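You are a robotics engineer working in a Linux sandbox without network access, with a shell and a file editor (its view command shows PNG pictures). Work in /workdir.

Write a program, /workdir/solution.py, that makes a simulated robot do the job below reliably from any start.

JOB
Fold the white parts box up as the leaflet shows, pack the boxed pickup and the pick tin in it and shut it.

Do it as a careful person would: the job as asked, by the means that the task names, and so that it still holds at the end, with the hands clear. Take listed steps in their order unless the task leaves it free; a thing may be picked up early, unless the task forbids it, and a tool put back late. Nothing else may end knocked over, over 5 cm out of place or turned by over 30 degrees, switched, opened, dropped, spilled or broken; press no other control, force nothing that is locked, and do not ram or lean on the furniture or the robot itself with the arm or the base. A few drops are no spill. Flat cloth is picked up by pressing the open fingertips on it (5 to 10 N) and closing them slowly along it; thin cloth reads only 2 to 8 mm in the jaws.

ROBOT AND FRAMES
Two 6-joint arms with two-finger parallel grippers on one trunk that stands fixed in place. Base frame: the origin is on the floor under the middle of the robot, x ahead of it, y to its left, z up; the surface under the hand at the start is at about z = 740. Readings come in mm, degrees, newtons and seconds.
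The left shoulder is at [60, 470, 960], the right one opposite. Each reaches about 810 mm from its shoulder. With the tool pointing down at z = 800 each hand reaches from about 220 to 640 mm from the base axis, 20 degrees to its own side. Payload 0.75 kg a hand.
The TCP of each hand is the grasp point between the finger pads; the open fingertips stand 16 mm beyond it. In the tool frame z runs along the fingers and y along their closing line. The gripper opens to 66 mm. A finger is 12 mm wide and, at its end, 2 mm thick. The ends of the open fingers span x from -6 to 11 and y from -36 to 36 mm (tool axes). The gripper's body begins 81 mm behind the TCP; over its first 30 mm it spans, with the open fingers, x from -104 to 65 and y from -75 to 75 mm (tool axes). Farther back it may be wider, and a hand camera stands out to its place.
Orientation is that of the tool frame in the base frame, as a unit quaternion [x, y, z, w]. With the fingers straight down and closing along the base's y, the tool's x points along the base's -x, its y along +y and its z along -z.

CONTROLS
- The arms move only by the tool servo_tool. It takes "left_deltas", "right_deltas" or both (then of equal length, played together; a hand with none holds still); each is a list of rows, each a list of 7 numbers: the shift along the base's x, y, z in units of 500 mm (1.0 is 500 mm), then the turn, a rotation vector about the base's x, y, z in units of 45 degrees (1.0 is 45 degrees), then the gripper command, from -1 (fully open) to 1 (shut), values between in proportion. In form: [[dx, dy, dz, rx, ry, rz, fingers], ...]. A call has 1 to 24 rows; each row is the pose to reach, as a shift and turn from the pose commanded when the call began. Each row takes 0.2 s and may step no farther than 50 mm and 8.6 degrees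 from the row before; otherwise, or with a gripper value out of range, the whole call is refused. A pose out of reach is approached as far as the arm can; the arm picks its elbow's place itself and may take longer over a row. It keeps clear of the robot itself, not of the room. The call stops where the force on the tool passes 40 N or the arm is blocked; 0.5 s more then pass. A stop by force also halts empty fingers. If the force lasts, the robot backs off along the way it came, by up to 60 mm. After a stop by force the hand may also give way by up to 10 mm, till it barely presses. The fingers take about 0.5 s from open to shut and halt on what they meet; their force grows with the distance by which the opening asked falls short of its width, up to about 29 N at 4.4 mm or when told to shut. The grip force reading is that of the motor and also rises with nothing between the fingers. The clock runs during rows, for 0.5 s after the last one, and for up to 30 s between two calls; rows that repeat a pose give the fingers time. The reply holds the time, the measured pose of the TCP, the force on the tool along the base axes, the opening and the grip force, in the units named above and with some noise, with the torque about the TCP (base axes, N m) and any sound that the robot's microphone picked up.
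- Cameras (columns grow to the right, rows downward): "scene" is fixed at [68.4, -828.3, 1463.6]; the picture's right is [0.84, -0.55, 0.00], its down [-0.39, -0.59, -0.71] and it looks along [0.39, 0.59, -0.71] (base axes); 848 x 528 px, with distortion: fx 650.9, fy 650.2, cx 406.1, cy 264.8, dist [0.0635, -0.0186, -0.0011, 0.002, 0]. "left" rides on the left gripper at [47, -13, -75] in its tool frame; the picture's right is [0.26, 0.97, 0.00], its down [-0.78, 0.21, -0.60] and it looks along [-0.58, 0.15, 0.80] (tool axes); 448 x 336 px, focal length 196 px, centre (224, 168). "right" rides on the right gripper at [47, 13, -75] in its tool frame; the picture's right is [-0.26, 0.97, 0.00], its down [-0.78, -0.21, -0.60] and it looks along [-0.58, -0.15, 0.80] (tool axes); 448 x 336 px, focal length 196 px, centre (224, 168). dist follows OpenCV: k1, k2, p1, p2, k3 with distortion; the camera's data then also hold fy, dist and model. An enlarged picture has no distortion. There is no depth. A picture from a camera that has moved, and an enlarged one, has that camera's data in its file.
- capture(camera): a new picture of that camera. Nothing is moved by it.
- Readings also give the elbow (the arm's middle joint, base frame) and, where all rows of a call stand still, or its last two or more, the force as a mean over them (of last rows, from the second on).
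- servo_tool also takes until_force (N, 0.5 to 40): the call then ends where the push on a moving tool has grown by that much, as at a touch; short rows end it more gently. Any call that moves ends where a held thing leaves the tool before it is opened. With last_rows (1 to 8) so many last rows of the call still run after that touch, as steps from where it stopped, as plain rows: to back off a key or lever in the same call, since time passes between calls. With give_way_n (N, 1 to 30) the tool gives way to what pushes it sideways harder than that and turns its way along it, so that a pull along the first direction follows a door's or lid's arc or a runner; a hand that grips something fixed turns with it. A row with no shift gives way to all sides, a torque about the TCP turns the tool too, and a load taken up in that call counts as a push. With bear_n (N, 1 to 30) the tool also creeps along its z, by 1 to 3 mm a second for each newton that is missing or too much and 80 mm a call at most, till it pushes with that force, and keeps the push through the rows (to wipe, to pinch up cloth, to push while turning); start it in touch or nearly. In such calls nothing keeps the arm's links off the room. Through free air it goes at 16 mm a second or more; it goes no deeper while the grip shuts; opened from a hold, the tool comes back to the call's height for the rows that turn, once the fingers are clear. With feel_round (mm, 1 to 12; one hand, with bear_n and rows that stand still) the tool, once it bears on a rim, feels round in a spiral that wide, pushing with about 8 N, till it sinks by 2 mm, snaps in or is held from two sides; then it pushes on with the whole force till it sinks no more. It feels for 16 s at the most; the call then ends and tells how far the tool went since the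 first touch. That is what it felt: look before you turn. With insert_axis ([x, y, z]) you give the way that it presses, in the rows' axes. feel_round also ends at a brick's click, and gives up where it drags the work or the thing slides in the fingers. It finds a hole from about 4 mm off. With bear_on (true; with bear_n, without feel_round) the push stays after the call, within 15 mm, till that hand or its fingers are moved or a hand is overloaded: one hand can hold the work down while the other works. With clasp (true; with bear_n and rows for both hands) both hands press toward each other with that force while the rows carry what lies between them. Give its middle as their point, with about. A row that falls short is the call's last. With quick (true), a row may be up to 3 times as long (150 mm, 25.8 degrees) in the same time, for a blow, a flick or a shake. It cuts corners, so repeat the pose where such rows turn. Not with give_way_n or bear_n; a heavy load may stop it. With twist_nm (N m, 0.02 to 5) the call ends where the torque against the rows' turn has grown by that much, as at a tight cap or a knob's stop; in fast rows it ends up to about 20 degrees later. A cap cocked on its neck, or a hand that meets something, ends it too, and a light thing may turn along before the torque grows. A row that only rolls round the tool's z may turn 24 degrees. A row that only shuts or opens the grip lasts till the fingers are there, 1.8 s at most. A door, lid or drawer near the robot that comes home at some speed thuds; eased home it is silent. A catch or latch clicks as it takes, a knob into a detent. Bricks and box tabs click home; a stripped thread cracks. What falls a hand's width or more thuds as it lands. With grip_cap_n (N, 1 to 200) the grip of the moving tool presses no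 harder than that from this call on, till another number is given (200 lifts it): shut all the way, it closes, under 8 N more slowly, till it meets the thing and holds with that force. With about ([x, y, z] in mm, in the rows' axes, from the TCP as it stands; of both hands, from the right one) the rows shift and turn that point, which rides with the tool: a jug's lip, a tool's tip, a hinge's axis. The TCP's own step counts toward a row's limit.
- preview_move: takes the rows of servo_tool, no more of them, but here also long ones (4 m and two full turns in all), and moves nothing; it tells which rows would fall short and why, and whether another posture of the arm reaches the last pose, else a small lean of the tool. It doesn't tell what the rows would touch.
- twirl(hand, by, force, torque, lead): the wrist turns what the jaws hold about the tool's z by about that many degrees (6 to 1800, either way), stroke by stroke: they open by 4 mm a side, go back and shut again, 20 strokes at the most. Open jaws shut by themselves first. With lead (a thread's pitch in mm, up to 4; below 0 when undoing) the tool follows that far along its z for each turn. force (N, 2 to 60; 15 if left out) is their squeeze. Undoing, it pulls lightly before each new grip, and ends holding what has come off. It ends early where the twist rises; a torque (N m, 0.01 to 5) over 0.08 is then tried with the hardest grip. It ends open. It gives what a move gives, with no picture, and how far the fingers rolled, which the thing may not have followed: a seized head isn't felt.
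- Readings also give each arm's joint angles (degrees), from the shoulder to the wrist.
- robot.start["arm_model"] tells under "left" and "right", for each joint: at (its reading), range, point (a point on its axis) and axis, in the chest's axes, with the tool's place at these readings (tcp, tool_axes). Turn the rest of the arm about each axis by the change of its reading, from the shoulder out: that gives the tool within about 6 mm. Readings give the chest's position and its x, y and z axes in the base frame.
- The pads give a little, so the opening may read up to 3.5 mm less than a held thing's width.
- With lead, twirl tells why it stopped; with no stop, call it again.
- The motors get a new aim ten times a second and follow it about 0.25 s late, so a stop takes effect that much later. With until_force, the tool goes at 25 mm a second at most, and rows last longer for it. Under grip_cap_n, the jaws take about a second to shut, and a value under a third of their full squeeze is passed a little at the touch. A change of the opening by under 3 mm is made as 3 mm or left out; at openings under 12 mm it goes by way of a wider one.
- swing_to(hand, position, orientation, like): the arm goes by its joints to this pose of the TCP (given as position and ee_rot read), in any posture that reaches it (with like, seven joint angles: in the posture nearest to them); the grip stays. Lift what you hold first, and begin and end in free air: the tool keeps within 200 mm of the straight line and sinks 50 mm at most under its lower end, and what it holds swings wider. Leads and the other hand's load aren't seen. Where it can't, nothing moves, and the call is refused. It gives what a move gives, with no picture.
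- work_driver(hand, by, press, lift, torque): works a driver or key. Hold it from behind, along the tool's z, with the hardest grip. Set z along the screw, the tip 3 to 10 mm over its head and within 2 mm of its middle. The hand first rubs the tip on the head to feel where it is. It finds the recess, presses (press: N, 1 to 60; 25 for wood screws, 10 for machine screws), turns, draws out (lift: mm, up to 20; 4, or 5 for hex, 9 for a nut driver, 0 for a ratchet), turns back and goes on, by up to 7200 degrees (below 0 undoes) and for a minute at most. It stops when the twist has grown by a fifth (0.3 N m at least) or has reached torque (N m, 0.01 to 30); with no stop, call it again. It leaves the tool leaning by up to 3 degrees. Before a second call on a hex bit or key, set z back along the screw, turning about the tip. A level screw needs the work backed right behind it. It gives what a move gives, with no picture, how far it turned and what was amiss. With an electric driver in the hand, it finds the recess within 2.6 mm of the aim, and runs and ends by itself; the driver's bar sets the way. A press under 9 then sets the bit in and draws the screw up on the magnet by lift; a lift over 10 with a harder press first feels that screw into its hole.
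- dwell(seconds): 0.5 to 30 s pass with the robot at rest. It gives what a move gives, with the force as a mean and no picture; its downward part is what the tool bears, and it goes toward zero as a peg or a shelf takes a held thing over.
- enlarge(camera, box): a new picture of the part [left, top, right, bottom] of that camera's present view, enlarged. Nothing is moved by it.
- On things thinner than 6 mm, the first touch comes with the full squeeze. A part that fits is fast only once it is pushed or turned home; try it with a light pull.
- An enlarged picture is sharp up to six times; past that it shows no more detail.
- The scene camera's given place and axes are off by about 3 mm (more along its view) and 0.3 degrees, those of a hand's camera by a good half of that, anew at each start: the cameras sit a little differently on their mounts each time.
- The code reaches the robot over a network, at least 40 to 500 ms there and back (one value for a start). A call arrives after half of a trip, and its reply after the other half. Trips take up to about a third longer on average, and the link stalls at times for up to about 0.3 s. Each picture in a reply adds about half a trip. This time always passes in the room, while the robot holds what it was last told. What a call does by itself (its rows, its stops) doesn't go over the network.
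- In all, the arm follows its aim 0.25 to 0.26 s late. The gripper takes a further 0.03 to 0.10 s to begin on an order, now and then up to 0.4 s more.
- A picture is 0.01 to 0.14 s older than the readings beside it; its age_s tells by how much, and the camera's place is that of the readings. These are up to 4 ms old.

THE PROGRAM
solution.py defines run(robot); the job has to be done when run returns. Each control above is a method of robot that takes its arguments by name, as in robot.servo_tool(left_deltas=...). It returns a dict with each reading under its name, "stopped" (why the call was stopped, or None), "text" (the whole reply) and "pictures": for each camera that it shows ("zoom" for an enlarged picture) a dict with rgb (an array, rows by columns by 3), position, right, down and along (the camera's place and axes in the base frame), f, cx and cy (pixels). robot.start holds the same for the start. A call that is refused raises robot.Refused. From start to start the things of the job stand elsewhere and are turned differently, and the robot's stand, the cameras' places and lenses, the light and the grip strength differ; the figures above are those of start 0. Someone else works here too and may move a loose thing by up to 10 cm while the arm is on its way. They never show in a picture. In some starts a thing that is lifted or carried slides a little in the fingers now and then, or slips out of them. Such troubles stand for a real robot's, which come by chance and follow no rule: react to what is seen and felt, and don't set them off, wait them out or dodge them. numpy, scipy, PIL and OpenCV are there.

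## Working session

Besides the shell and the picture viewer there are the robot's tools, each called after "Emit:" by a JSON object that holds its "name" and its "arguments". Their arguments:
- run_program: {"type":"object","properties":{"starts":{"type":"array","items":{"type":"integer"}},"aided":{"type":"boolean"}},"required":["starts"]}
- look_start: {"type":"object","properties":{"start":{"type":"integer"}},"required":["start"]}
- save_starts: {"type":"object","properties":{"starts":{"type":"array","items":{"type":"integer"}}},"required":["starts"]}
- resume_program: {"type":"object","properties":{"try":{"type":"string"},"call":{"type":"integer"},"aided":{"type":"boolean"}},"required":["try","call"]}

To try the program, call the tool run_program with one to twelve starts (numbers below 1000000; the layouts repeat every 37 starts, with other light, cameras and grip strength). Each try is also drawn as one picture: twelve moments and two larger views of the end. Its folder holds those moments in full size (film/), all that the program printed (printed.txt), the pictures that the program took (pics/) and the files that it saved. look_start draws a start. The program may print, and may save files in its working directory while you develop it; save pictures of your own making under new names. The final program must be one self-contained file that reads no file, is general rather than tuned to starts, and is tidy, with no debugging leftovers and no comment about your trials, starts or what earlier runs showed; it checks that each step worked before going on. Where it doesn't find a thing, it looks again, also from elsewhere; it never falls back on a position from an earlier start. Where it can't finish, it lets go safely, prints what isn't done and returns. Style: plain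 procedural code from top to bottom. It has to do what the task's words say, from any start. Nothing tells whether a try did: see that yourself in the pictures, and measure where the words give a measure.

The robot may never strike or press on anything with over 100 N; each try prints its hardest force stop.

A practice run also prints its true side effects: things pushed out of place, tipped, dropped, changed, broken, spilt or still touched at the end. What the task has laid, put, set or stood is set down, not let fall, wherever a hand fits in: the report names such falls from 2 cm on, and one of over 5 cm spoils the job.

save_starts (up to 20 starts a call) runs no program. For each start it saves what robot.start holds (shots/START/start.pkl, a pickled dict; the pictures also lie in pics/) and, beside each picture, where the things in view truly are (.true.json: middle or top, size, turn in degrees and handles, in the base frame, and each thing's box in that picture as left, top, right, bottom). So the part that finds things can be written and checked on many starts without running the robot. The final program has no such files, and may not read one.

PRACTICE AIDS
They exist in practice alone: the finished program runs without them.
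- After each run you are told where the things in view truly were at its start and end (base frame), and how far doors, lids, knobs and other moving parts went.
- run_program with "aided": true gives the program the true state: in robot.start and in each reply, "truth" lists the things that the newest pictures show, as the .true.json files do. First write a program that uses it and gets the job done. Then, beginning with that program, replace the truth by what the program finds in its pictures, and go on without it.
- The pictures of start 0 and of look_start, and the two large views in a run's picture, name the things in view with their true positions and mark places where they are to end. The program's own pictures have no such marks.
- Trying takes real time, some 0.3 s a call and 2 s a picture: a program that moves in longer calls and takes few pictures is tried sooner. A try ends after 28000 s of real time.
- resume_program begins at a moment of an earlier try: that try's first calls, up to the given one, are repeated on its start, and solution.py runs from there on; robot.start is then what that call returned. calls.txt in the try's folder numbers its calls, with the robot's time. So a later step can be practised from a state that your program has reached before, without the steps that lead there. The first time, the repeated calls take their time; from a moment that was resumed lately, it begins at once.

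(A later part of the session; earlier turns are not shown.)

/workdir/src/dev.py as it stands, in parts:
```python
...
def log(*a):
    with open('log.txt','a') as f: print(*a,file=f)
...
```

```bash
cd /workdir; cat src/g_pack.py src/h_lid.py src/i_run.py src/t_exp.py
```

```text
# ---------------------------------------------------------------- moving the things to pack

def find_item(item):
    for picture in views(('left', 380, 200), ('left', 450, 20), ('left', 330, 330)):
        if see_item(picture, item):
            return
    raise Failed(f'the {item} is nowhere to be seen')


def grasp(place, lean, gap, up=0.):
    """The left hand's pose for an item at a place; the jaws close across the place's direction."""
    point = in_box([place[0], place[1], place[3] + 12.5 + 4 * abs(sin(lean)) + up])
    return point, turn(0, 0, place[2] - MEAN[2]) @ turn(0, lean, 0) @ DOWN, tip_of() - [0, 0, 7], gap


def room_round(item, place, points):
    """The least room, from all but the item itself, at some points (along, across, up) of a place."""
    points = np.array(points, float) @ turn(0, 0, place[2]).T + place[[0, 1, 3]]
    room = np.minimum(NOW['room'][cells(points)], card_distance(in_box(points), panel_frames(MEAN[3:17]))).min()
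    for other in set(PLACES) - {item}:
        outline = cv2.convexHull(np.float32(item_corners(other, PLACES[other])[:, :2]))
        room = min(room, *(-cv2.pointPolygonTest(outline, tuple(point[:2]), True) for point in points))
    return room


def finger_room(item, place):
    return room_round(item, place, [(0, side * across, up) for side in (1, -1) for across, up in ((37, 18), (45, 30))])


def plan_carry(item, goals):
    """The lean of the hand, its direction at the item and the place, of some (cost, place), that go best together."""
    x, y, spin, level = PLACES[item]
    takes = [np.array([x, y, yaw, level]) for yaw in (range(0, 360, 20) if item == 'tin' else (spin, spin + 180))]
    takes = [(max(0, 16 - finger_room(item, take)) + abs((take[2] + 230) % 360 - 180) / 90, take) for take in takes]
    goals = [(cost, place + [0, 0, half, 0]) for cost, place in goals for half in (0, 180)]
    plans = []
    for lean in (0, 12, -12, 24, -24, 36, -36):
        (first, take), (second, goal) = [easiest('left', places, lambda place: [grasp(place, lean, FULL)])
                                         for places in (takes, goals)]
        if min(first, second) > 0:
            plans.append((min(first, second, 14) - abs(lean) / 4 + min(finger_room(item, take), 12), lean, take, goal))
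    if not plans:
        raise Failed(f'the {item} is out of reach')
    log(f'  carry {item}', max(plans, key=lambda plan: plan[0]))  # DEV
    return max(plans, key=lambda plan: plan[0])[1:]


def spot_item(item, place, lean):
    """Look at an item from over a place, and from beside that if it glares or a finger hides it."""
    for offset, up in (((0, 0), 70), ((-30, 25), 90), ((-45, -20), 120)):
        point, R, tip, gap = grasp(place + [*offset, 0, 0], lean, FULL, up)
        fly('left', above('left', point, R, tip, 0), R, tip, gap)
        if see_item(photo('left'), item):
            return
    find_item(item)


def carry(item, goals):
    """Take an item from above and set it down at one of some (cost, place)."""
    width = ITEMS[item][2]
    for _ in range(4):
        lean, take, goal = plan_carry(item, goals)
        spot_item(item, take, lean)
        if np.linalg.norm(PLACES[item][:2] - take[:2]) < 20:
            break
    take[[0, 1, 3]] = PLACES[item][[0, 1, 3]]
    take[2] += (PLACES[item][2] - take[2] + 90) % 180 - 90 if item == 'pickup' else 0
    inside = take[3] > BENCH
    gap = width + 10 if inside else FULL
    fly('left', *grasp(take, lean, gap, 26), height=60)
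    glide('left', line('left', *grasp(take, lean, gap), pace=7))
    play({'left': line('left', *grasp(take, lean, 0), least=7)}, grip_cap_n=16)
    rep(f'took {item}', 'left', grasp(take, lean, 0)[2])  # DEV
    try:
        if abs(opening('left') - width) > 5:
            raise Failed(f'the jaws missed the {item}')
        set_down(take, goal, lean, width)
    except Failed:
        if abs(opening('left') - width) < 5 and ARMS['left']['gap'] == 0:
            set_down(take, take, lean, width)
        raise
    spot_item(item, goal, lean)


def set_down(take, goal, lean, width):
    """Carry what the left hand holds no higher than the walls need, lower it till it bears and let go."""
    height = 92. if angle('far side') > 5 else 48.
    point, R, tip, _ = grasp(goal, lean, 0)
    glide('left', line('left', *grasp(take, lean, 0, 20), pace=7))
    fly('left', above('left', point, R, tip, height), R, tip, 0, height)
    glide('left', line('left', point + 14 * UP, R, tip, 0, pace=12))
    if abs(opening('left') - width) > 5:
        raise Failed('the thing slipped out of the jaws')
    plan = line('left', point - UP, R, tip, 0, pace=4)
    play({'left': line('left', point - UP, R, tip, 0, -2 * UP, after=plan)})
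    rep('set', 'left', tip)  # DEV
    point, R = tool_in_box('left', tip)
    play({'left': line('left', point, R, tip, width + 9, least=4)})
    play({'left': rise('left', height)})


def packed(item):
    corners = in_box(item_corners(item, PLACES[item]))
    return (np.abs(corners[:, 0]) < 76).all() and (np.abs(corners[:, 1] + 8) < 72).all() and angle('front') > 80


def in_the_way(item):
    x, y = item_corners(item, PLACES[item]).T[:2]
    x -= work_x()
    return not packed(item) and ((y < 110) & (x < 170) | (y < 182) & (np.abs(x) < 125)).any()


def free_places(item):
    """The roomiest places, with a cost, on the bench to the left of the work."""
    body = [(along, across, 20) for along in ((-47, 0, 47) if item == 'pickup' else (-20, 20)) for across in (-22, 22)]
    places = []
    for x, y, yaw in itertools.product(range(285, 590, 15), range(212, 400, 12), (0, 90)):
        place = np.array([x, y + 25 * (yaw and item == 'pickup'), yaw, BENCH], float)
        room = min(room_round(item, place, body), finger_room(item, place), x - NOW['edge'] - 50)
        places.append((abs(y - 235) / 15 + abs(x - PLACES[item][0]) / 60 - min(room, 24), place))
    return sorted(places, key=lambda pair: pair[0])[:24]


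def clear_way():
    """Stand the things to pack aside, if they lie where the blank is to be folded."""
    for _ in range(3):
        for item in ITEMS:
            find_item(item)
        blocking = [item for item in ('tin', 'pickup') if in_the_way(item)]
        if not blocking:
            return
        for item in blocking:
            carry(item, free_places(item))
    raise Failed('the things to pack stay in the way')


def pack():
    """The pickup goes along the front wall and the tin behind it."""
    for item, spots in (('pickup', [(0, 19, 0)]), ('tin', [(0, -40, 90), (-22, -40, 90), (22, -40, 90)])):
        find_item(item)
        if not packed(item):
            bring_to(PACKING)
            origin, axes = box_pose()
            places = [np.r_[(origin + axes @ [u, v, 0])[:2], MEAN[2] + yaw, BENCH + 2 * HALF_CARD] for u, v, yaw in spots]
            goals = [(max(0, 8 - finger_room(item, place)), place) for place in places]
            if np.linalg.norm(PLACES[item][:2] - SHOULDER['left'][:2]) > 620:
                carry(item, free_places(item))
            carry(item, goals)
        if not packed(item):
            raise Failed(f'the {item} is not in the box')


# ---------------------------------------------------------------- shutting the lid

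def hold_front_wall(hand):
    """Closed fingertips press on the top of the front wall, leaning away from the lid's path."""
    point = np.array([0, 77.5, 54.5])
    R = choose(hand, [(cost, leaning(FRONTWARD, finger, 42, sideways)) for cost, (finger, sideways) in SIDEWAYS],
               lambda R: [(point, R, tip_of(), 0)])
    touch_down(hand, point, R, lowest_tip(R), 0, 12)
    follow(hand, [(point, R, lowest_tip(R), 0, -15 * UP - 2.5 * FRONTWARD)])


def raise_lid(hand):
    """Take the flap by its faces and swing the lid up, far enough for it to stay off the bench."""
    fold, back, lid = angle('flap'), angle('back'), angle('lid')

    def pose(option, part, gap, away=0.):
        swing = back + lid + part * (147 - fold - back - lid)
        axes, shift = frames_with(back=.6 * swing, lid=.4 * swing, flap=fold - 12 * part)['flap']
        R = leaning(-FRONTWARD, option[0], 90 - (swing + fold - 12 * part), option[1])
        return axes @ [0, -303 - away, 0] + shift, R, tip_of(), gap, NO_PUSH

    option = choose(hand, SIDEWAYS, lambda option: [pose(option, part, 30)[:4] for part in (0, .25, .5, .75, 1)])
    fly(hand, *pose(option, 0, 36, 40)[:4], check=True)
    follow(hand, [pose(option, 0, 36), pose(option, 0, 0)], grip_cap_n=14)
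    if play({hand: through(hand, [pose(option, part, 0) for part in np.r_[1:7, 5:1:-1] / 6], 10)}):
        play({hand: through(hand, [pose(option, 1 / 3, 40)], 10)})
    point, R = tool_in_box(hand, tip_of())
    play({hand: line(hand, above(hand, point - 70 * R[:, 2], R, tip_of(), 0), R, tip_of(), 40, pace=14)})
    measure(hand, back=(-2, 25, 50), lid=(-8, 4, 24), flap=(20, fold - 3, fold + 8))


def push_lid_over(hand):
    """One fingertip pushes the lid over from behind, and the other comes to back the rear wall."""
    def pose(option, back, lid, along, force=0., off=0.):
        axes, shift = frames_with(back=back, lid=lid)['lid']
        point = axes @ [0, -134 - along, -HALF_CARD] + shift - off * FRONTWARD
        across, up = point[1] + 83.1, point[2] - 30
        if back < 90:
            lean, gap = 52, np.interp(back, [45, 75], [0, FULL])
        else:
            lean, gap = min(55, np.degrees(np.arctan2(up, across))), min(FULL, np.hypot(up, across))
        return point, leaning(-FRONTWARD, option[0], lean, option[1]), tip_of(gap, option[0]), gap, force * axes[:, 2]

    now = angle('back'), angle('lid')
    stages = [(35, 18, 134, .5), (50, 22, 115, .7), (64, 25, 90, 1), (78, 28, 62, 1.3), (90, 32, 46, 2), (90, 44, 42, 2)]
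    stages = [stage for stage in stages if sum(stage[:2]) > sum(now) + 10] + [(90, max(56, now[1]), 42, 2)]
    along = min(138, stages[0][2] + 10)
    stages = [(*now, along, 0, 45), (*now, along, 0, 10)] + stages
    option = choose(hand, SIDEWAYS, lambda option: [pose(option, *stage)[:4] for stage in stages[::2] + stages[-1:]],
                    frames_with(back=90, lid=90))
    fly(hand, *pose(option, *stages[0])[:4], height=150)
    follow(hand, [pose(option, *stage) for stage in stages[1:]])
    expect([FOLD['back'], FOLD['lid']], [90.5, stages[-1][1] - 4], [1.5, 3])


def tuck_flap(hand):
    """One fingertip bends the flap under and the other bears on the lid; they bring it down and press it home."""
    def tuck(option, lid, flap, along, force=0., off=0.):
        frames = frames_with(back=90, lid=lid, flap=flap)
        axes, shift = frames['flap']
        point = axes @ [0, -287 - along, -HALF_CARD - off] + shift
        corner = axes @ [0, -287, 0] + shift - point
        across, top = unit([0, -1, 1]), -frames['lid'][0][:, 2]
        gap = max(corner @ across + 3, (corner @ top + 2.5) / (across @ top)) if flap > 100 else 34
        return point, leaning(FRONTWARD, option[0], 45, option[1]), tip_of(gap, -option[0]), gap, force * axes[:, 2]

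    def press(option, lid, lean, gap, force):
        axes, shift = frames_with(back=90, lid=lid)['lid']
        point = axes @ [0, -270, -HALF_CARD] + shift
        return point, leaning(FRONTWARD, option[0], lean, option[1]), tip_of(gap, option[0]), gap, force * axes[:, 2]

    option = choose(hand, SIDEWAYS, lambda option: [tuck(option, 54, 108, 28)[:4], tuck(option, 82, 106, 15)[:4],
                                                    press(option, 90, 20, FULL, 0)[:4]])
    lift_off(hand)
    point, R = tuck(option, 54, angle('flap'), 28, 0, 25)[:2]
    glide(hand, through(hand, [(np.array([0, 140., z]), R, tip_of(), 0, NO_PUSH) for z in (80, point[2] + 10)], 14))
    measure(hand, lid=(36, angle('lid'), 74), flap=(-10, angle('flap'), 90))
    lid, fold = angle('back') + angle('lid') - 89, angle('flap')
    if lid < 44:
        raise Failed('the lid does not go over')
    follow(hand, [tuck(option, lid, fold, 28, 0, 25)] + [tuck(option, lid, flap, 28, 2) for flap in np.linspace(fold, 108, 4)[1:]])
    follow(hand, [tuck(option, down, 106, along, 2) for down, along in ((62, 27), (70, 25), (76, 21), (82, 15)) if down > lid])
    follow(hand, [press(option, *stage) for stage in ((82, 25, 32, 1), (82, 20, FULL, 1), (86, 20, FULL, 3), (90, 20, FULL, 5))])


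def shut():
    bring_to(LID_WORK)
    hold_front_wall('left')
    for _ in range(3):
        if angle('back') + angle('lid') < 20:
            raise_lid('right')
    if angle('back') + angle('lid') < 20:
        raise Failed('the lid does not come up')
    checkpoint('raised')  # DEV
    push_lid_over('right')
    tuck_flap('left')
    expect([FOLD['back'], FOLD['lid'], FOLD['flap']], [88, 93, 87], 1.5)
    let_go()
    if not look([close_up()], 6, {'lid': (45, 96)}) or angle('back') + angle('lid') < 175:
        raise Failed('the lid does not stay shut')


# ---------------------------------------------------------------- the job

SIDE_WORK, FRONT_WORK, PACKING, LID_WORK = -95., -35., 10., -55.    # the floor's y at which each part is in reach


def survey():
    """With the arms aside, find the blank and the things to pack, and map the bench."""
    find_blank(0)
    picture = photo('scene')
    for item in ITEMS:
        see_item(picture, item)
    map_room(picture)


def get_ready():
    survey()
    for hand in HANDS:
        calibrate(hand)
    survey()


def raise_sides():
    if min(angle('far side'), angle('near side')) < 60:
        clear_way()
    for side in ('far', 'near'):
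        fold_up('right', side + ' side', 62, 147, SIDE_WORK)
    for side in ('far', 'near') * 2:
        if angle(side + ' side') < 85:
            bring_to(SIDE_WORK)
            hold_down('left', [(0, 160), (0, 110)])
            press_side('right', side)
    let_go()


def turn_ears_in():
    for end, hand, holder, y in (('back', 'right', 'left', SIDE_WORK), ('front', 'left', 'right', FRONT_WORK)):
        for side in ('near', 'far') if end == 'back' else ('far', 'near'):
            ear = f'{side} {end} ear'
            for _ in range(5):
                if angle(ear) < 86:
                    bring_to(y, ear)
                    hold_down(holder, [(0, v * np.sign(SHOULDER[holder][1])) for v in (60, 110)])
                    fold_ear(hand, side, end)
            if angle(ear) < 86:
                raise Failed(f'the {ear} does not stay in')
        let_go()


def close_front():
    for _ in range(3):
        if angle('top') + angle('inner') < 36:
            if angle('front') < 10:
                curl_inner_wall()
            bring_to(FRONT_WORK)
            checkpoint('curled')  # DEV
            park('left')
            back_ears('right')
            break_wall_top('left')
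            let_go()
            measure('left', front=(0, 48, 70), top=(0, 32, 60))
    if angle('top') + angle('inner') < 36:
        raise Failed('the top of the front wall does not bend')
    bring_to(FRONT_WORK)
    checkpoint('broken')  # DEV
    hold_down('right', [(0, -50), (0, -110)])
    if angle('front') < 80:
        NOW['clicks'] = 0
        roll_front('left')
        expect([FOLD['front'], FOLD['top'], FOLD['inner']], [90, 80, 99], [1, 4, 4])
    if not NOW['clicks']:
        expect(FOLD['top'], 55, 10)
        measure('left', front=(20, 55, 92), inner=(14, 65, 120))
    if angle('front') < 80 or not lock_front('left'):
        raise Failed('the tabs do not click home')
    square = ['front', 'top', 'inner', 'far side', 'near side', 'far front ear', 'near front ear']
    expect([FOLD[crease] for crease in square], 89.7, .3)
    let_go()


def raise_wings_and_flap():
    for wing in ('far wing', 'near wing'):
        fold_up('right', wing, 90, 168, FRONT_WORK)
    fold_up('right', 'flap', 50, 100, FRONT_WORK)


def let_go():
    """Take the pressure off, back each hand out the way its fingers point, and park it."""
    for hand in ('right', 'left'):
        point, R = tool_in_box(hand, tip_of())
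        if point[2] < 150:
            if ARMS[hand]['torque'].any():
                lift_off(hand)
            point, R = tool_in_box(hand, tip_of())
            gap = min(FULL, max(ARMS[hand]['gap'], opening(hand) + 8 * (opening(hand) > 2)))
            plan = line(hand, point, R, tip_of(), gap, least=2)
            play({hand: line(hand, above(hand, point - 45 * R[:, 2] + 15 * UP, R, tip_of(), 0), R, tip_of(), gap, pace=15, after=plan)})
        park(hand)


STEPS = (get_ready, raise_sides, turn_ears_in, close_front, raise_wings_and_flap, pack, shut)


def work(steps):
    for number, step in enumerate(steps):
        for attempt in range(4):
            try:
                log('STEP', step.__name__, attempt)  # DEV
                if attempt:
                    let_go()
                    find_blank()
                step()
                checkpoint(step.__name__)  # DEV
                break
            except Failed as trouble:
                print(f'{step.__name__}: {trouble}')
                log('FAILED', trouble)  # DEV
                if DEV.get('strict'): return  # DEV
        else:
            print('Not done:', ', '.join(step.__name__.replace('_', ' ') for step in steps[number:]))
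            return


def begin(robot):
    start_up(robot)
    NOW['leaflet'] = np.full(PLAN.shape[:2], 999.)
    MEAN[PLACE] = 400, -100, 0
    for hand in HANDS:
        choose_parking(hand)


def run(robot):
    DEV.update(assist=True,strict=True); note(robot.start); DEV['calls']=0
    begin(robot); work(STEPS)
```

```bash
cd /workdir; cat > dev/lg.sh <<'EOF'
# usage: lg.sh RUN [grep -v pattern] [from-pattern] [width]
if [ -d /workdir/runs/$1 ]; then d=/workdir/runs/$1; else d=$(ls -d /workdir/runs/${1}* | head -1); fi
cat $d/log.txt | sed -n "/${3:-.}/,\$p" | sed 's/np.float64//g; s/  */ /g; s/\[ /[/g' | grep -Ev "${2:-XXXX}" | cut -c1-${4:-190}
EOF
ls runs | tail -12; sh dev/lg.sh 050_start9 'choose|flight' 'CHECKPOINT curled' 170 | head -90
```

```text
048_start1
048_start3
048_start6
049_start6
050_start0
050_start1
050_start12
050_start17
050_start3
050_start6
050_start8
050_start9
CHECKPOINT curled call 404
 look82 r150/164 box=[393.7 -40.3 0.9] off=[7.7 3.7 -0.1]
 look83 l73/110 Efn=100~1(94) box=[393.5 -40. 0.9] off=[7.5 4. 0.9] BAD
 . l #414 tip=[1.8 185.6 10.8] miss=[1.8 3.2 -0.5] F=[-4 5 4] w=0.0/0.0 | Efn=94 T=-0 I=16 box=386,-45,0 t0
 . l #415 tip=[5.3 162.5 48.6] miss=[5.3 3.6 2.1] F=[-1 4 -2] w=0.0/0.0 | F=9 T=12 I=39
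 . l #416 tip=[5.5 144.8 67. ] miss=[5.5 0.2 2. ] F=[3 2 -2] w=15.8/0.0 | F=22 T=14 I=42
 . l #417 tip=[5.4 130.9 74.4] miss=[5.4 3.3 1.7] F=[-3 5 3] w=33.1/0.0 | F=29 I=49
 . l #418 tip=[3.9 113.2 74.7] miss=[3.9 2.4 0.6] F=[-3 4 3] w=49.0/0.0 | F=52 T=9 I=40
 . l #419 tip=[3.4 97.3 70.5] miss=[3.4 2.3 -0.1] F=[-3 4 2] w=65.5/0.1 | F=70 T=6 I=31
 . l #420 tip=[4.3 83.2 68.6] miss=[4.3 1. 2.1] F=[-3 4 4] w=65.8/0.5 | F=84 I=30
 . l #421 tip=[2.2 73.3 68.5] miss=[2.2 -4.2 2.6] F=[-3 7 4] w=65.5/0.0 | F=91 T=8
 . l #422 tip=[2. 70.1 65.9] miss=[2. -3.3 2.1] F=[-2 10 9] w=65.8/0.7 | T=16 I=41
 . l #423 tip=[2.4 69.4 65.3] miss=[2.4 -1.2 4.1] F=[-4 13 20] w=66.0/1.0 | T=19 I=38
 . l #424 tip=[2.8 69. 64.2] miss=[2.8 0.1 5.5] F=[-6 14 25] w=48.7/7.0 | Eff=96 T=25 I=33
 . l #425 tip=[1. 80.5 68.1] miss=[1. 0.9 -0.5] F=[4 -1 -2] w=66.0/0.1 | Eff=94 F=85 T=12 I=26
 . l #426 tip=[0.3 108.4 63.4] miss=[0.3 1.3 -0.2] F=[4 -1 -4] w=47.8/0.2 | F=62 T=10 I=24
 . l #427 tip=[1.4 130.9 47.5] miss=[1.4 0.8 -0.4] F=[2 -2 -2] w=20.4/0.1 | F=50
 look84 s389/470 l0/0 s447/535 l0/0 F=49~1(50) T=15~1(9) I=16~1(23) box=[393.3 -41.5 0.7] off=[7.3 3.5 0.7] BAD
CHECKPOINT curled call 436
 look85 r123/141 box=[392.4 -42.6 0.8] off=[6.4 2.4 0.8]
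 look86 l58/67 box=[392.3 -42.1 0.7] off=[6.3 2.9 0.7]
 . l #446 tip=[-1.4 130.1 67. ] miss=[-1.4 -0.9 -0.8] F=[-2 2 2] w=37.9/0.1 | 
 . l #447 tip=[-1.1 103.7 71.7] miss=[-1.1 -0.5 -2.2] F=[-3 3 2] w=49.9/0.0 | F=67
 . l #448 tip=[0.4 91.7 67.7] miss=[0.4 0.8 -2.3] F=[-2 3 2] w=65.8/0.0 | F=78
 . l #449 tip=[0.8 78.5 67.5] miss=[0.8 -1.1 1.5] F=[-3 3 4] w=66.0/0.2 | F=90
 . l #450 tip=[1.1 73. 65.5] miss=[1.1 -2.1 0.8] F=[-4 9 5] w=65.5/0.1 | Eff=96 Efn=96 F=91 T=21 I=32
 . l #451 tip=[0.9 72. 64.6] miss=[0.9 -0.5 1.5] F=[-5 15 11] w=65.8/0.2 | T=24 I=34
 . l #452 tip=[1.4 71.5 63.4] miss=[1.4 1.5 3.2] F=[-6 19 21] w=48.7/3.9 | T=30 I=27
 . l #453 tip=[1.6 71.3 62.6] miss=[1.6 2.7 5.1] F=[-9 20 28] w=47.5/6.3 | T=35 I=22
 . l #454 tip=[0.6 79.1 68.1] miss=[0.6 1. 0.7] F=[3 0 -1] w=66.0/0.1 | Eff=94 F=85 T=18 I=26
 . l #455 tip=[-0.4 105.5 61.6] miss=[-0.4 0.3 -1.7] F=[3 -1 -3] w=47.5/0.0 | F=64 T=16 I=24
 . l #456 tip=[-1.4 127.8 45.3] miss=[-1.4 -0.4 -3. ] F=[4 -2 -4] w=20.9/0.0 | F=52
 look87 s385/466 l0/0 s424/537 l0/0 F=42~4(52) T=15~2(15) box=[393.3 -42.5 0.6] off=[7.3 3.5 0.6]
CHECKPOINT broken call 465
 look88 r211/249 F=42~4(52) box=[393.1 -42.6 0.7] off=[7.1 3.4 0.7] BAD
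 look89 l55/64 box=[391.8 -42.8 0.3] off=[8.8 3.2 0.3]
 . l #475 tip=[-0.4 119.3 70.7] miss=[-0.4 -2.6 0.8] F=[-3 2 2] w=39.8/0.1 | Sn=86 box=383,-46,0 t0
 . l #476 tip=[-0.8 98.4 74. ] miss=[-0.8 -1.2 -0.4] F=[-2 3 2] w=51.4/0.1 | F=69
 . l #477 tip=[-0.8 79.4 77. ] miss=[-0.8 -2.1 0.4] F=[-2 2 3] w=65.8/0.4 | F=81
 . l #478 tip=[-0.4 60.2 68. ] miss=[-0.4 -0.5 1.3] F=[-3 4 6] w=66.0/0.9 | F=91 T=29 I=38
 . l #479 tip=[-0.5 56.3 57.9] miss=[-0.5 0.9 -0.1] F=[-4 4 6] w=52.6/2.2 | Eff=97 Efn=101 T=45 I=48
 . l #480 tip=[1.3 52. 51.3] miss=[1.3 -0.2 3.3] F=[-2 2 3] w=45.1/5.1 | T=54 I=53
 . l #481 tip=[3.4 48.1 40.6] miss=[3.4 1.3 4.3] F=[-1 2 6] w=42.0/1.5 | Sn=87 Eff=94 Efn=96 I=70
 . l #482 tip=[2.7 44.1 26.4] miss=[2.7 0.4 3.2] F=[-3 5 3] w=39.6/2.8 | Sf=86 Eff=92 Efn=93 F=90 T=58 I=78
 . l #483 tip=[2.8 52. 19. ] miss=[2.8 0.7 3.5] F=[-5 6 3] w=30.5/0.7 | Sf=87 T=60 I=90
 STOP stopped in row 3 (left hand): the held thing left the tool; the commanded pose is now the measured one
 . l #485 tip=[2.7 59. 16.4] miss=[0. 0. 0.] F=[5 -5 3] w=23.5/1.9 | Eff=90 Efn=90 I=100
 STOP stopped in row 3 (left hand): the held thing left the tool; the commanded pose is now the measured one
 . l #487 tip=[2.3 66.6 14.1] miss=[0. 0. 0.] F=[-3 5 5] w=15.6/3.0 | Sf=88 T=62 I=109
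 . l #488 tip=[0.5 73.3 13.1] miss=[0.5 -0.1 1. ] F=[3 -3 -2] w=13.0/1.7 | Sn=88 I=116
 STOP stopped in row 1 (left hand): the held thing left the tool; the commanded pose is now the measured one
pinch l #489 tip=[-0.7 78. 13. ] miss=[0. 0. 0.] F=[2 -4 0] w=13.2/1.2 | T=59
pinch l #490 tip=[-0.1 78.4 12.7] miss=[-0.1 -0.1 -0.3] F=[-4 6 3] w=8.2/31.4 | F=90 I=120
drag tip=[0.1 78.3 12.6] lean=0.1 F=[1. -2. 17.] w=8.4/17.1 F=90.5 T=60.2 I=119.3 [382.0, -46.0, 742.0] 0
drag tip=[0.4 78.2 12.5] lean=-0.2 F=[-5. 4. 20.] w=8.4/17.1 F=90.5 T=60.8 I=118.7 [382.0, -46.0, 742.0] 0
drag tip=[0.7 78.6 11.3] lean=-0.1 F=[-2. 1. 22.] w=8.6/14.2 F=90.5 T=61.1 I=118.4 [382.0, -46.0, 742.0] 0
drag tip=[0.5 78.6 4.5] lean=-0.3 F=[-3. 1. 16.] w=8.9/10.5 F=90.4 T=61.5 I=118.1 [382.0, -46.0, 742.0] 0
up tip=[3.7 82.6 93.5] lean=-0.8 F=[1. -2. -3.] w=29.8/0.1 F=52.4 T=34.6 I=70.5 [383.0, -29.0, 741.0] 0
 look90 s209/271 l6/33 s212/304 l39/116 F=42~5(52) T=54~4(35) I=68~5(70) Eff=95~1(89) Sn=83~1(88) Efn=96~1(89) box=[389.7 -25.5 -0.3] off=[6.7 3.5 0.7] BAD
FAILED the tabs do not click home
```

```bash
cd /workdir; sh dev/lg.sh 048_start0 'choose|flight' 'STEP close_front' 170 | head -70
```

```text
STEP close_front 0
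 look77 l69/103 box=[397.7 -41.5 -0.1] off=[-1.3 -0.5 -0.1]
bite top -2 l #359 tip=[-0.3 128.4 4.2] miss=[-0.3 0.9 1.2] F=[6 -5 18] w=65.6/0.1 | 
 gripped 60.2 expected 61.7
done inset 5 l #361 tip=[2.5 131.9 5.6] miss=[2.5 1.7 0.2] F=[-1 8 24] w=51.2/3.4 | Sn=92 Efn=110 T=20 I=24 box=395,-44,-2 t0
 look78 s295/436 l1/24 s340/485 l37/56 I=5~1(6) box=[391.7 -46.7 -2.1] off=[-2.3 0.3 -0.1]
 look79 l74/114 box=[392.5 -47.2 -2.2] off=[-1.5 -0.2 -0.2]
bite top 9 l #369 tip=[-0.2 127.7 3.5] miss=[-0.2 0.2 0.5] F=[7 -6 17] w=65.9/0.4 | Sn=89 Efn=95 T=5 I=6 box=394,-46,-2 t0
 gripped 60.8 expected 61.3
done inset 5 l #371 tip=[-0.1 129.6 5. ] miss=[-0.1 -0.2 -0.1] F=[-1 10 25] w=51.8/2.6 | Sn=92 Efn=114 T=19 I=36 box=390,-49,-4 t0
 look80 s278/437 l4/23 s318/481 l38/58 I=8~2(13) box=[383.5 -53.1 -5.1] off=[-2.5 -0.1 -0.1] BAD
 look81 r143/256 box=[384.1 -53. -5.2] off=[-1.9 0. -0.2]
CHECKPOINT curled call 381
 look82 NOFIT l62/151 box=[384.1 -53. -5.2] off=[3.1 0. -0.2]
 look83 s236/374 box=[378.9 -53.5 -5.3] off=[-2.1 -0.5 -0.3]
 . l #386 tip=[0.8 185.8 14.1] miss=[0.8 4.8 -2.4] F=[-6 7 4] w=0.0/0.1 | Sn=89 Efn=95 Ebn=91 T=5 I=13 box=382,-53,-5 t0
 . l #387 tip=[4. 157. 52.] miss=[4. 2.9 1.9] F=[-1 3 -2] w=0.0/0.1 | F=10 T=20 I=34
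 . l #388 tip=[3.8 141.3 68.4] miss=[3.8 2.3 1.2] F=[0 2 -4] w=16.3/0.0 | F=24
 . l #389 tip=[2.6 122.1 80.1] miss=[2.6 2.1 0.2] F=[-3 3 2] w=33.0/0.1 | F=42 I=32
 . l #390 tip=[1.9 100. 87.4] miss=[1.9 1.5 0.4] F=[-2 4 2] w=49.3/0.0 | F=60 T=18 I=28
 . l #391 tip=[2.1 76.9 89.5] miss=[2.1 1.2 1. ] F=[-2 3 3] w=65.9/0.1 | F=76 I=27
 . l #392 tip=[2.2 60.8 87.1] miss=[2.2 0.1 0.9] F=[-3 3 4] w=65.9/0.2 | F=87
 . l #393 tip=[0.3 108.3 90.5] miss=[0.3 0.2 0.2] F=[4 -1 -2] w=53.8/0.0 | F=61 T=11 I=19
 . l #394 tip=[-1.3 142.7 69.4] miss=[-1.3 -0.5 -1.3] F=[3 -1 -3] w=28.2/0.0 | F=42 T=9 I=16
 look84 s206/317 l22/140 s207/347 l15/90 F=64~3(42) I=18~4(16) box=[379.8 -54.4 -5.5] off=[-3.2 -0.4 -0.5] BAD
 look85 NOFIT l38/121 box=[379.8 -54.4 -5.5] off=[-3.2 -0.4 -0.5]
 look86 s239/354 box=[380. -54.6 -5.6] off=[-3. -0.6 -0.6]
 . l #402 tip=[0. 130. 46.5] miss=[0. -2.2 1.5] F=[-3 2 2] w=28.2/0.0 | 
 . l #403 tip=[-0.1 108. 59.8] miss=[-0.1 -2.6 1.5] F=[-3 2 0] w=49.9/0.0 | F=65
 . l #404 tip=[1.4 93.8 64.6] miss=[1.4 -1. 0.8] F=[-2 3 3] w=65.9/0.1 | F=78
 . l #405 tip=[1.1 81.1 64.2] miss=[1.1 0.6 -1. ] F=[-4 3 2] w=65.9/0.1 | F=90
 . l #406 tip=[1.3 77.4 63.5] miss=[1.3 1.7 -2. ] F=[-6 10 9] w=65.9/0.1 | Eff=106 Efn=111 F=91 T=18 I=19 box=383,-55,-5 t0
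 . l #407 tip=[1.8 74.5 61.9] miss=[1.8 2.2 -1.6] F=[-6 10 16] w=65.9/0.2 | Eff=108 Efn=117 T=31 I=21
 . l #408 tip=[1.6 71.5 56.3] miss=[1.6 2.2 -3.9] F=[-3 3 15] w=50.6/5.6 | Eff=105 Efn=110 T=68
 . l #409 tip=[1.8 71.5 55.9] miss=[1.8 3.1 -2.5] F=[-3 1 19] w=49.0/7.6 | 
 . l #410 tip=[1.5 81.3 66.6] miss=[1.5 1.1 -0.1] F=[5 0 -3] w=65.6/0.1 | Eff=94 Efn=95 F=80 T=39 I=17
 . l #411 tip=[3.3 75.8 74.4] miss=[3.3 1.4 0.1] F=[0 2 -2] w=65.6/0.0 | F=79
 . l #412 tip=[3.9 61.6 66.6] miss=[3.9 1. -0.1] F=[-2 2 5] w=65.9/0.8 | F=83 T=55 I=23
 . l #413 tip=[3.9 57.9 56.4] miss=[3.9 2.5 -1.6] F=[-1 2 4] w=52.2/1.7 | F=84 T=70 I=29
 . l #414 tip=[3.8 52.7 50.2] miss=[3.8 0.5 2.2] F=[1 -1 2] w=46.4/1.5 | Sf=88 Eff=98 F=90 T=75 I=31
 . l #415 tip=[4.4 49.1 38.6] miss=[4.4 2.3 2.3] F=[-3 2 5] w=43.8/1.6 | Sf=89 Eff=93 T=91
 . l #416 tip=[3.4 43.6 27.5] miss=[3.4 -0.1 4.3] F=[-5 7 4] w=38.7/4.1 | Sf=90 Sn=90 Efn=93 T=97 I=35
 . l #417 tip=[3.3 50.6 19.4] miss=[3.3 -0.7 3.9] F=[-6 7 4] w=30.7/3.6 | I=50
 STOP stopped in row 3 (left hand): the held thing left the tool; the commanded pose is now the measured one
 . l #419 tip=[3.2 57.6 17.3] miss=[0. 0. 0.] F=[0 1 5] w=24.0/7.5 | Eff=91 Efn=91 I=59
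 . l #420 tip=[1.3 63.6 17.7] miss=[1.3 -2.5 5.5] F=[8 -7 3] w=21.4/24.4 | F=89 T=94 I=66
 . l #421 tip=[-0.3 68.6 17.6] miss=[-0.3 -4.8 5.5] F=[8 -7 2] w=21.1/23.8 | box=381,-53,-5 t0
pinch l #422 tip=[-0.9 75.4 18.3] miss=[-0.9 -3.1 5.3] F=[-2 1 1] w=18.6/21.1 | Eff=90 T=84 I=81
pinch l #423 tip=[0.1 77.1 17.8] miss=[0.1 -1.4 4.8] F=[3 -1 5] w=13.4/20.3 | Sf=88 Sn=89 T=72 I=100
pinch l #424 tip=[0.8 79.2 17.9] miss=[0.8 0.7 4.9] F=[-2 2 1] w=8.3/26.7 | F=90 T=70 I=110
 >> heard: click, click
drag tip=[1.2 79.3 16.4] lean=-0.4 F=[-1. 1. 23.] w=8.6/17.8 F=90.1 T=79.9 I=100.5 [381.0, -53.0, 741.0] 0
drag tip=[1.5 79.2 13.5] lean=-0.6 F=[-3. 5. 24.] w=8.6/18.3 F=90.2 T=79.9 I=100.5 [381.0, -53.0, 741.0] 0
drag tip=[1.5 79.6 4.7] lean=-0.7 F=[0. -1. 19.] w=8.6/11.9 F=90.0 T=81.5 I=99.0 [381.0, -53.0, 741.0] 0
drag tip=[1.5 79.6 4.6] lean=-0.8 F=[1. -1. 19.] w=9.0/9.2 F=89.9 T=81.5 I=98.9 [381.0, -53.0, 741.0] 0
up tip=[-0.3 84.8 89.1] lean=-2.1 F=[1. -1. -2.] w=29.8/0.2 F=89.5 T=81.4 I=97.7 [382.0, -56.0, 741.0] 0
 look87 NOFIT l56/166 Eff=96~1(90) Efn=97~1(90) box=[380. -54.6 -5.6] off=[-2. 1.4 -0.6]
 look88 s218/331 box=[379.4 -56. -5.5] off=[-2.6 0. -0.5]
lock tip=[48.8 73. 55.6] lean=8.1 F=[4. -5. 29.] w=0.0/0.1 F=89.4 T=86.4 I=92.8 [382.0, -55.0, 742.0] 0
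 look89 l97/164 I=102~3(93) box=[378.5 -54.8 -5.1] off=[-3.5 0.2 -0.1] BAD
lock tip=[-47.4 76.6 54. ] lean=-0.3 F=[2. -4. 29.] w=0.0/0.1 F=89.4 T=91.2 I=88.0 [382.0, -55.0, 742.0] 0
CHECKPOINT close_front call 458
STEP raise_wings_and_flap 0
 slide [378.5 -54.8 -5.1] [392. -35. 0.] {'left': 25, 'right': 25}
 look90 NOFIT l63/163 box=[378.5 -54.8 -5.1] off=[-3.5 0.2 -0.1]
 look91 s220/426 box=[378.9 -55.1 -5.1] off=[-3.1 -0.1 -0.1]
 look92 r54/109 box=[378.9 -54.2 -4.8] off=[-2.1 -0.2 0.2]
 look93 s320/443 box=[395.7 -33.6 -1.5] off=[-2.3 -0.6 -0.5]
 look94 r110/194 box=[395.8 -33.6 -1.6] off=[-2.2 -0.6 -0.6]
bite far wing -1 r #482 tip=[75.7 -222.9 3.2] miss=[1.2 -0.9 0.2] F=[-2 -2 21] w=57.3/0.6 | Sf=89 T=91 I=88 box=398,-33,-1 t0
```

```bash
cd /workdir; for s in 1 3 8 17; do echo "== $s"; sh dev/lg.sh 050_start$s 'choose|flight|look' 'CHECKPOINT curled' 170 | awk '/CHECKPOINT broken/{exit} {print}' | grep -E 'T=|I=' | sed 's/.*F=\[/[/' | tr '\n' ';' | cut -c1-900; echo; done; grep CHECKPOINT runs/050_start*/log.txt | grep -E 'turn_ears|close_front|wings' | sed 's/runs.//; s/.log.txt:CHECKPOINT//'; sed -n '400,405p' runs/050_start9/calls.txt; for s in 0 6 12; do echo == $s; tail -8 runs/050_start$s/log.txt | cut -c1-200; done
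```

```text
== 1
[-6 6 3] w=0.0/15.5 | Eff=94 Efn=94 T=1 I=13 box=402,-35,-1 t0;[0 4 -3] w=0.0/15.2 | F=9 T=14 I=36;[-3 5 3] w=32.8/0.1 | F=34 T=16 I=41;[-3 4 2] w=49.1/0.1 | F=56 T=12 I=31;[-3 4 2] w=65.8/0.0 | F=72 T=9 I=25;[-4 9 4] w=65.6/0.0 | Efn=96 F=91 T=13;[-3 11 8] w=66.0/0.3 | T=24 I=33;[-5 16 19] w=66.0/0.5 | T=30 I=27;[-7 15 23] w=49.3/5.1 | T=34 I=23;[5 -2 -3] w=66.0/0.0 | Efn=94 F=84 T=18;[4 -2 -2] w=47.3/0.1 | F=62 T=16 I=20;

== 3
[-8 8 5] w=0.0/0.0 | Sn=90 Efn=94 T=1 I=18 box=404,-43,-2 t0;[0 3 -2] w=0.0/0.0 | F=10 T=13 I=44;[-3 4 2] w=32.5/0.0 | F=34 T=15 I=47;[-3 4 2] w=49.0/0.1 | F=55 T=11 I=38;[-3 4 3] w=65.8/0.0 | F=72 T=9 I=32;[-1 9 9] w=66.1/0.0 | T=16 I=43;[-6 15 20] w=49.7/3.9 | T=18 I=41;[3 -2 0] w=66.1/0.0 | F=88 T=9 I=28;[3 -1 -3] w=47.6/0.0 | F=66 T=7 I=24;

== 8
[-4 5 2] w=0.0/0.1 | Sn=88 Eff=94 Efn=95 T=3 I=26 box=390,-40,-3 t0;[0 4 -3] w=0.0/0.1 | F=11 T=13 I=49;[-3 4 3] w=49.6/0.0 | F=54 I=46;[-3 5 5] w=66.1/1.0 | F=64 I=51;[-2 4 8] w=66.1/0.8 | F=72 T=16 I=56;[-1 3 6] w=66.1/1.1 | F=85 T=14 I=53;[-2 10 16] w=66.1/0.8 | F=88 I=49;[2 -2 1] w=66.1/0.6 | F=83 T=12;[4 -1 -3] w=47.0/0.1 | F=68 T=6 I=30;[4 -2 -4] w=20.9/0.0 | F=49 I=29;

== 17
[-6 7 4] w=0.0/0.0 | Eff=95 Efn=94 T=-0 I=16 box=390,-44,0 t0;[-1 3 -3] w=0.0/0.0 | F=10 T=12 I=40;[-4 4 3] w=49.9/0.0 | F=56 T=9 I=33;[-3 4 2] w=65.5/0.2 | F=73 T=6 I=28;[-3 7 3] w=65.2/0.1 | F=91 T=8;[-2 10 8] w=65.8/0.2 | T=21 I=37;[-5 14 18] w=66.1/1.8 | T=23 I=34;[-6 14 25] w=48.7/6.1 | Efn=96 T=27 I=30;[3 -1 -2] w=65.5/0.2 | Efn=94 F=84 T=13 I=23;[3 -2 -4] w=20.9/0.1 | F=50 T=11 I=21;[-4 10 4] w=65.5/0.0 | Efn=97 F=91 T=23 I=30;[-5 15 12] w=65.8/0.2 | T=26 I=31;[-6 18 21] w=66.1/1.0 | T=31 I=26;[-7 20 28] w=48.4/6.7 | T=36 I=20 box=392,-44,-1 t0;[3 -2 -2] w=65.8/0.1 | Efn=94 F=85 T=19 I=23;[4 -1 -3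] w=47.0/0.1 | F=63 T=17;[4 -3 -4] w=21.2/0.1 | F=52 I=21;[-4 3 5] w=66.1/1.1 | F=90 T=19;[-4 10 7] w=65.8/0.0 | F=91 T=28 I=28;[-6 17 13] w=65.8/0.5 | T=30 I=26 box=392,-46,-1 t0;[-7 19 23] w=49.0/4.4 | T=33 I=22;[-10 20 29] w=48.1/6.9 | T=35 I=20;[1 -1 -3] w=66.1/0.1 | F=85 T=22 I=25;[3

050_start1 turn_ears_in call 463
050_start17 turn_ears_in call 399
050_start17 close_front call 560
050_start17 raise_wings_and_flap call 674
050_start3 turn_ears_in call 341
050_start8 turn_ears_in call 404
050_start9 turn_ears_in call 388
400 971.2 s servo_tool
401 971.4 s capture
402 977.1 s servo_tool
403 980.8 s servo_tool
404 981.0 s enlarge
405 987.8 s servo_tool
== 0
took tin l #50 tip=[ -6.5 263.4  13.2] miss=[ 1.8 -0.1 -0.1] F=[-4  5  1] w=48.3/14.4 | box=440,-264,-1 t0
set l #54 tip=[ 80.6 475.4  12.9] miss=[1.5 0.1 0.6] F=[-1  0  3] w=48.3/14.3 | 
  see tin l [(array([419.7, 376.2,  -3. ]), 1.6), (array([526. , 210.6,  -0.2]), 0.2)] || [527. 209. 749. 171.   0.]
  carry pickup (26.0, 0, array([421.2, 122.1, 284.7, 740. ]), array([360., 248.,   0., 740.]))
  see pickup l [(array([419.9, 116.5, -75.1]), 0.3)] || [420. 114. 750. 105.   0.]
took pickup l #66 tip=[-26.5 378.1  10.3] miss=[-1.9 -0.1 -2.2] F=[ 3 -1 -1] w=44.5/13.6 | 
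   STOP stopped in row 5 (left hand): the held thing left the tool; the commanded pose is now the measured one
FAILED the left hand was stopped on its way
== 6
STEP raise_sides 0
  see pickup s [(array([425.8, 248.5, 180.8]), 0.5)] || [ 424.  248.  750. -179.    0.]
  see tin s [(array([409. , 113.7,   5.1]), 0.4)] || [406. 114. 749.   8.   0.]
  carry tin (26.0, 0, array([409. , 113.7, 300. , 740. ]), array([525., 236.,   0., 740.]))
  see tin l [(array([410.2, 112.4,  -6.5]), 0.4)] || [406. 114. 749.   8.   0.]
took tin l #49 tip=[170.5 218.2  10.6] miss=[-0.5  1.2 -1.9] F=[0 1 4] w=48.5/14.8 | box=381,-161,32 t0
   STOP stopped in row 10 (left hand): the held thing left the tool; the commanded pose is now the measured one
FAILED the left hand was stopped on its way
== 12
  see tin l [(array([395.6, 166.9,  -1.9]), 0.4)] || [ 392.  169.  749. -171.    0.]
took tin l #47 tip=[-11.3 250.   12.1] miss=[ 0.6  0.3 -0.4] F=[ 2 -1  6] w=48.3/13.8 | box=425,-79,5 t0
set l #51 tip=[-11.7 318.8  11.8] miss=[ 0.3 -0.3  0.3] F=[ 1 -1  7] w=48.3/13.8 | 
  see tin l [(array([390.6, 236.5,  -5. ]), 0.4)] || [ 386.  238.  749. -132.    0.]
  carry pickup (np.float64(20.590699672698975), 0, array([505.1, 187.3, -13.9, 740. ]), array([510., 236.,   0., 740.]))
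  see pickup l [(array([505.3, 186. , 166.4]), 0.3)] || [501. 188. 750. -14.   0.]
took pickup l #63 tip=[ 99.5 259.1  11.1] miss=[ 0.5 -1.1 -1.4] F=[-2  0  0] w=21.1/0.1 | 
FAILED the jaws missed the pickup
```

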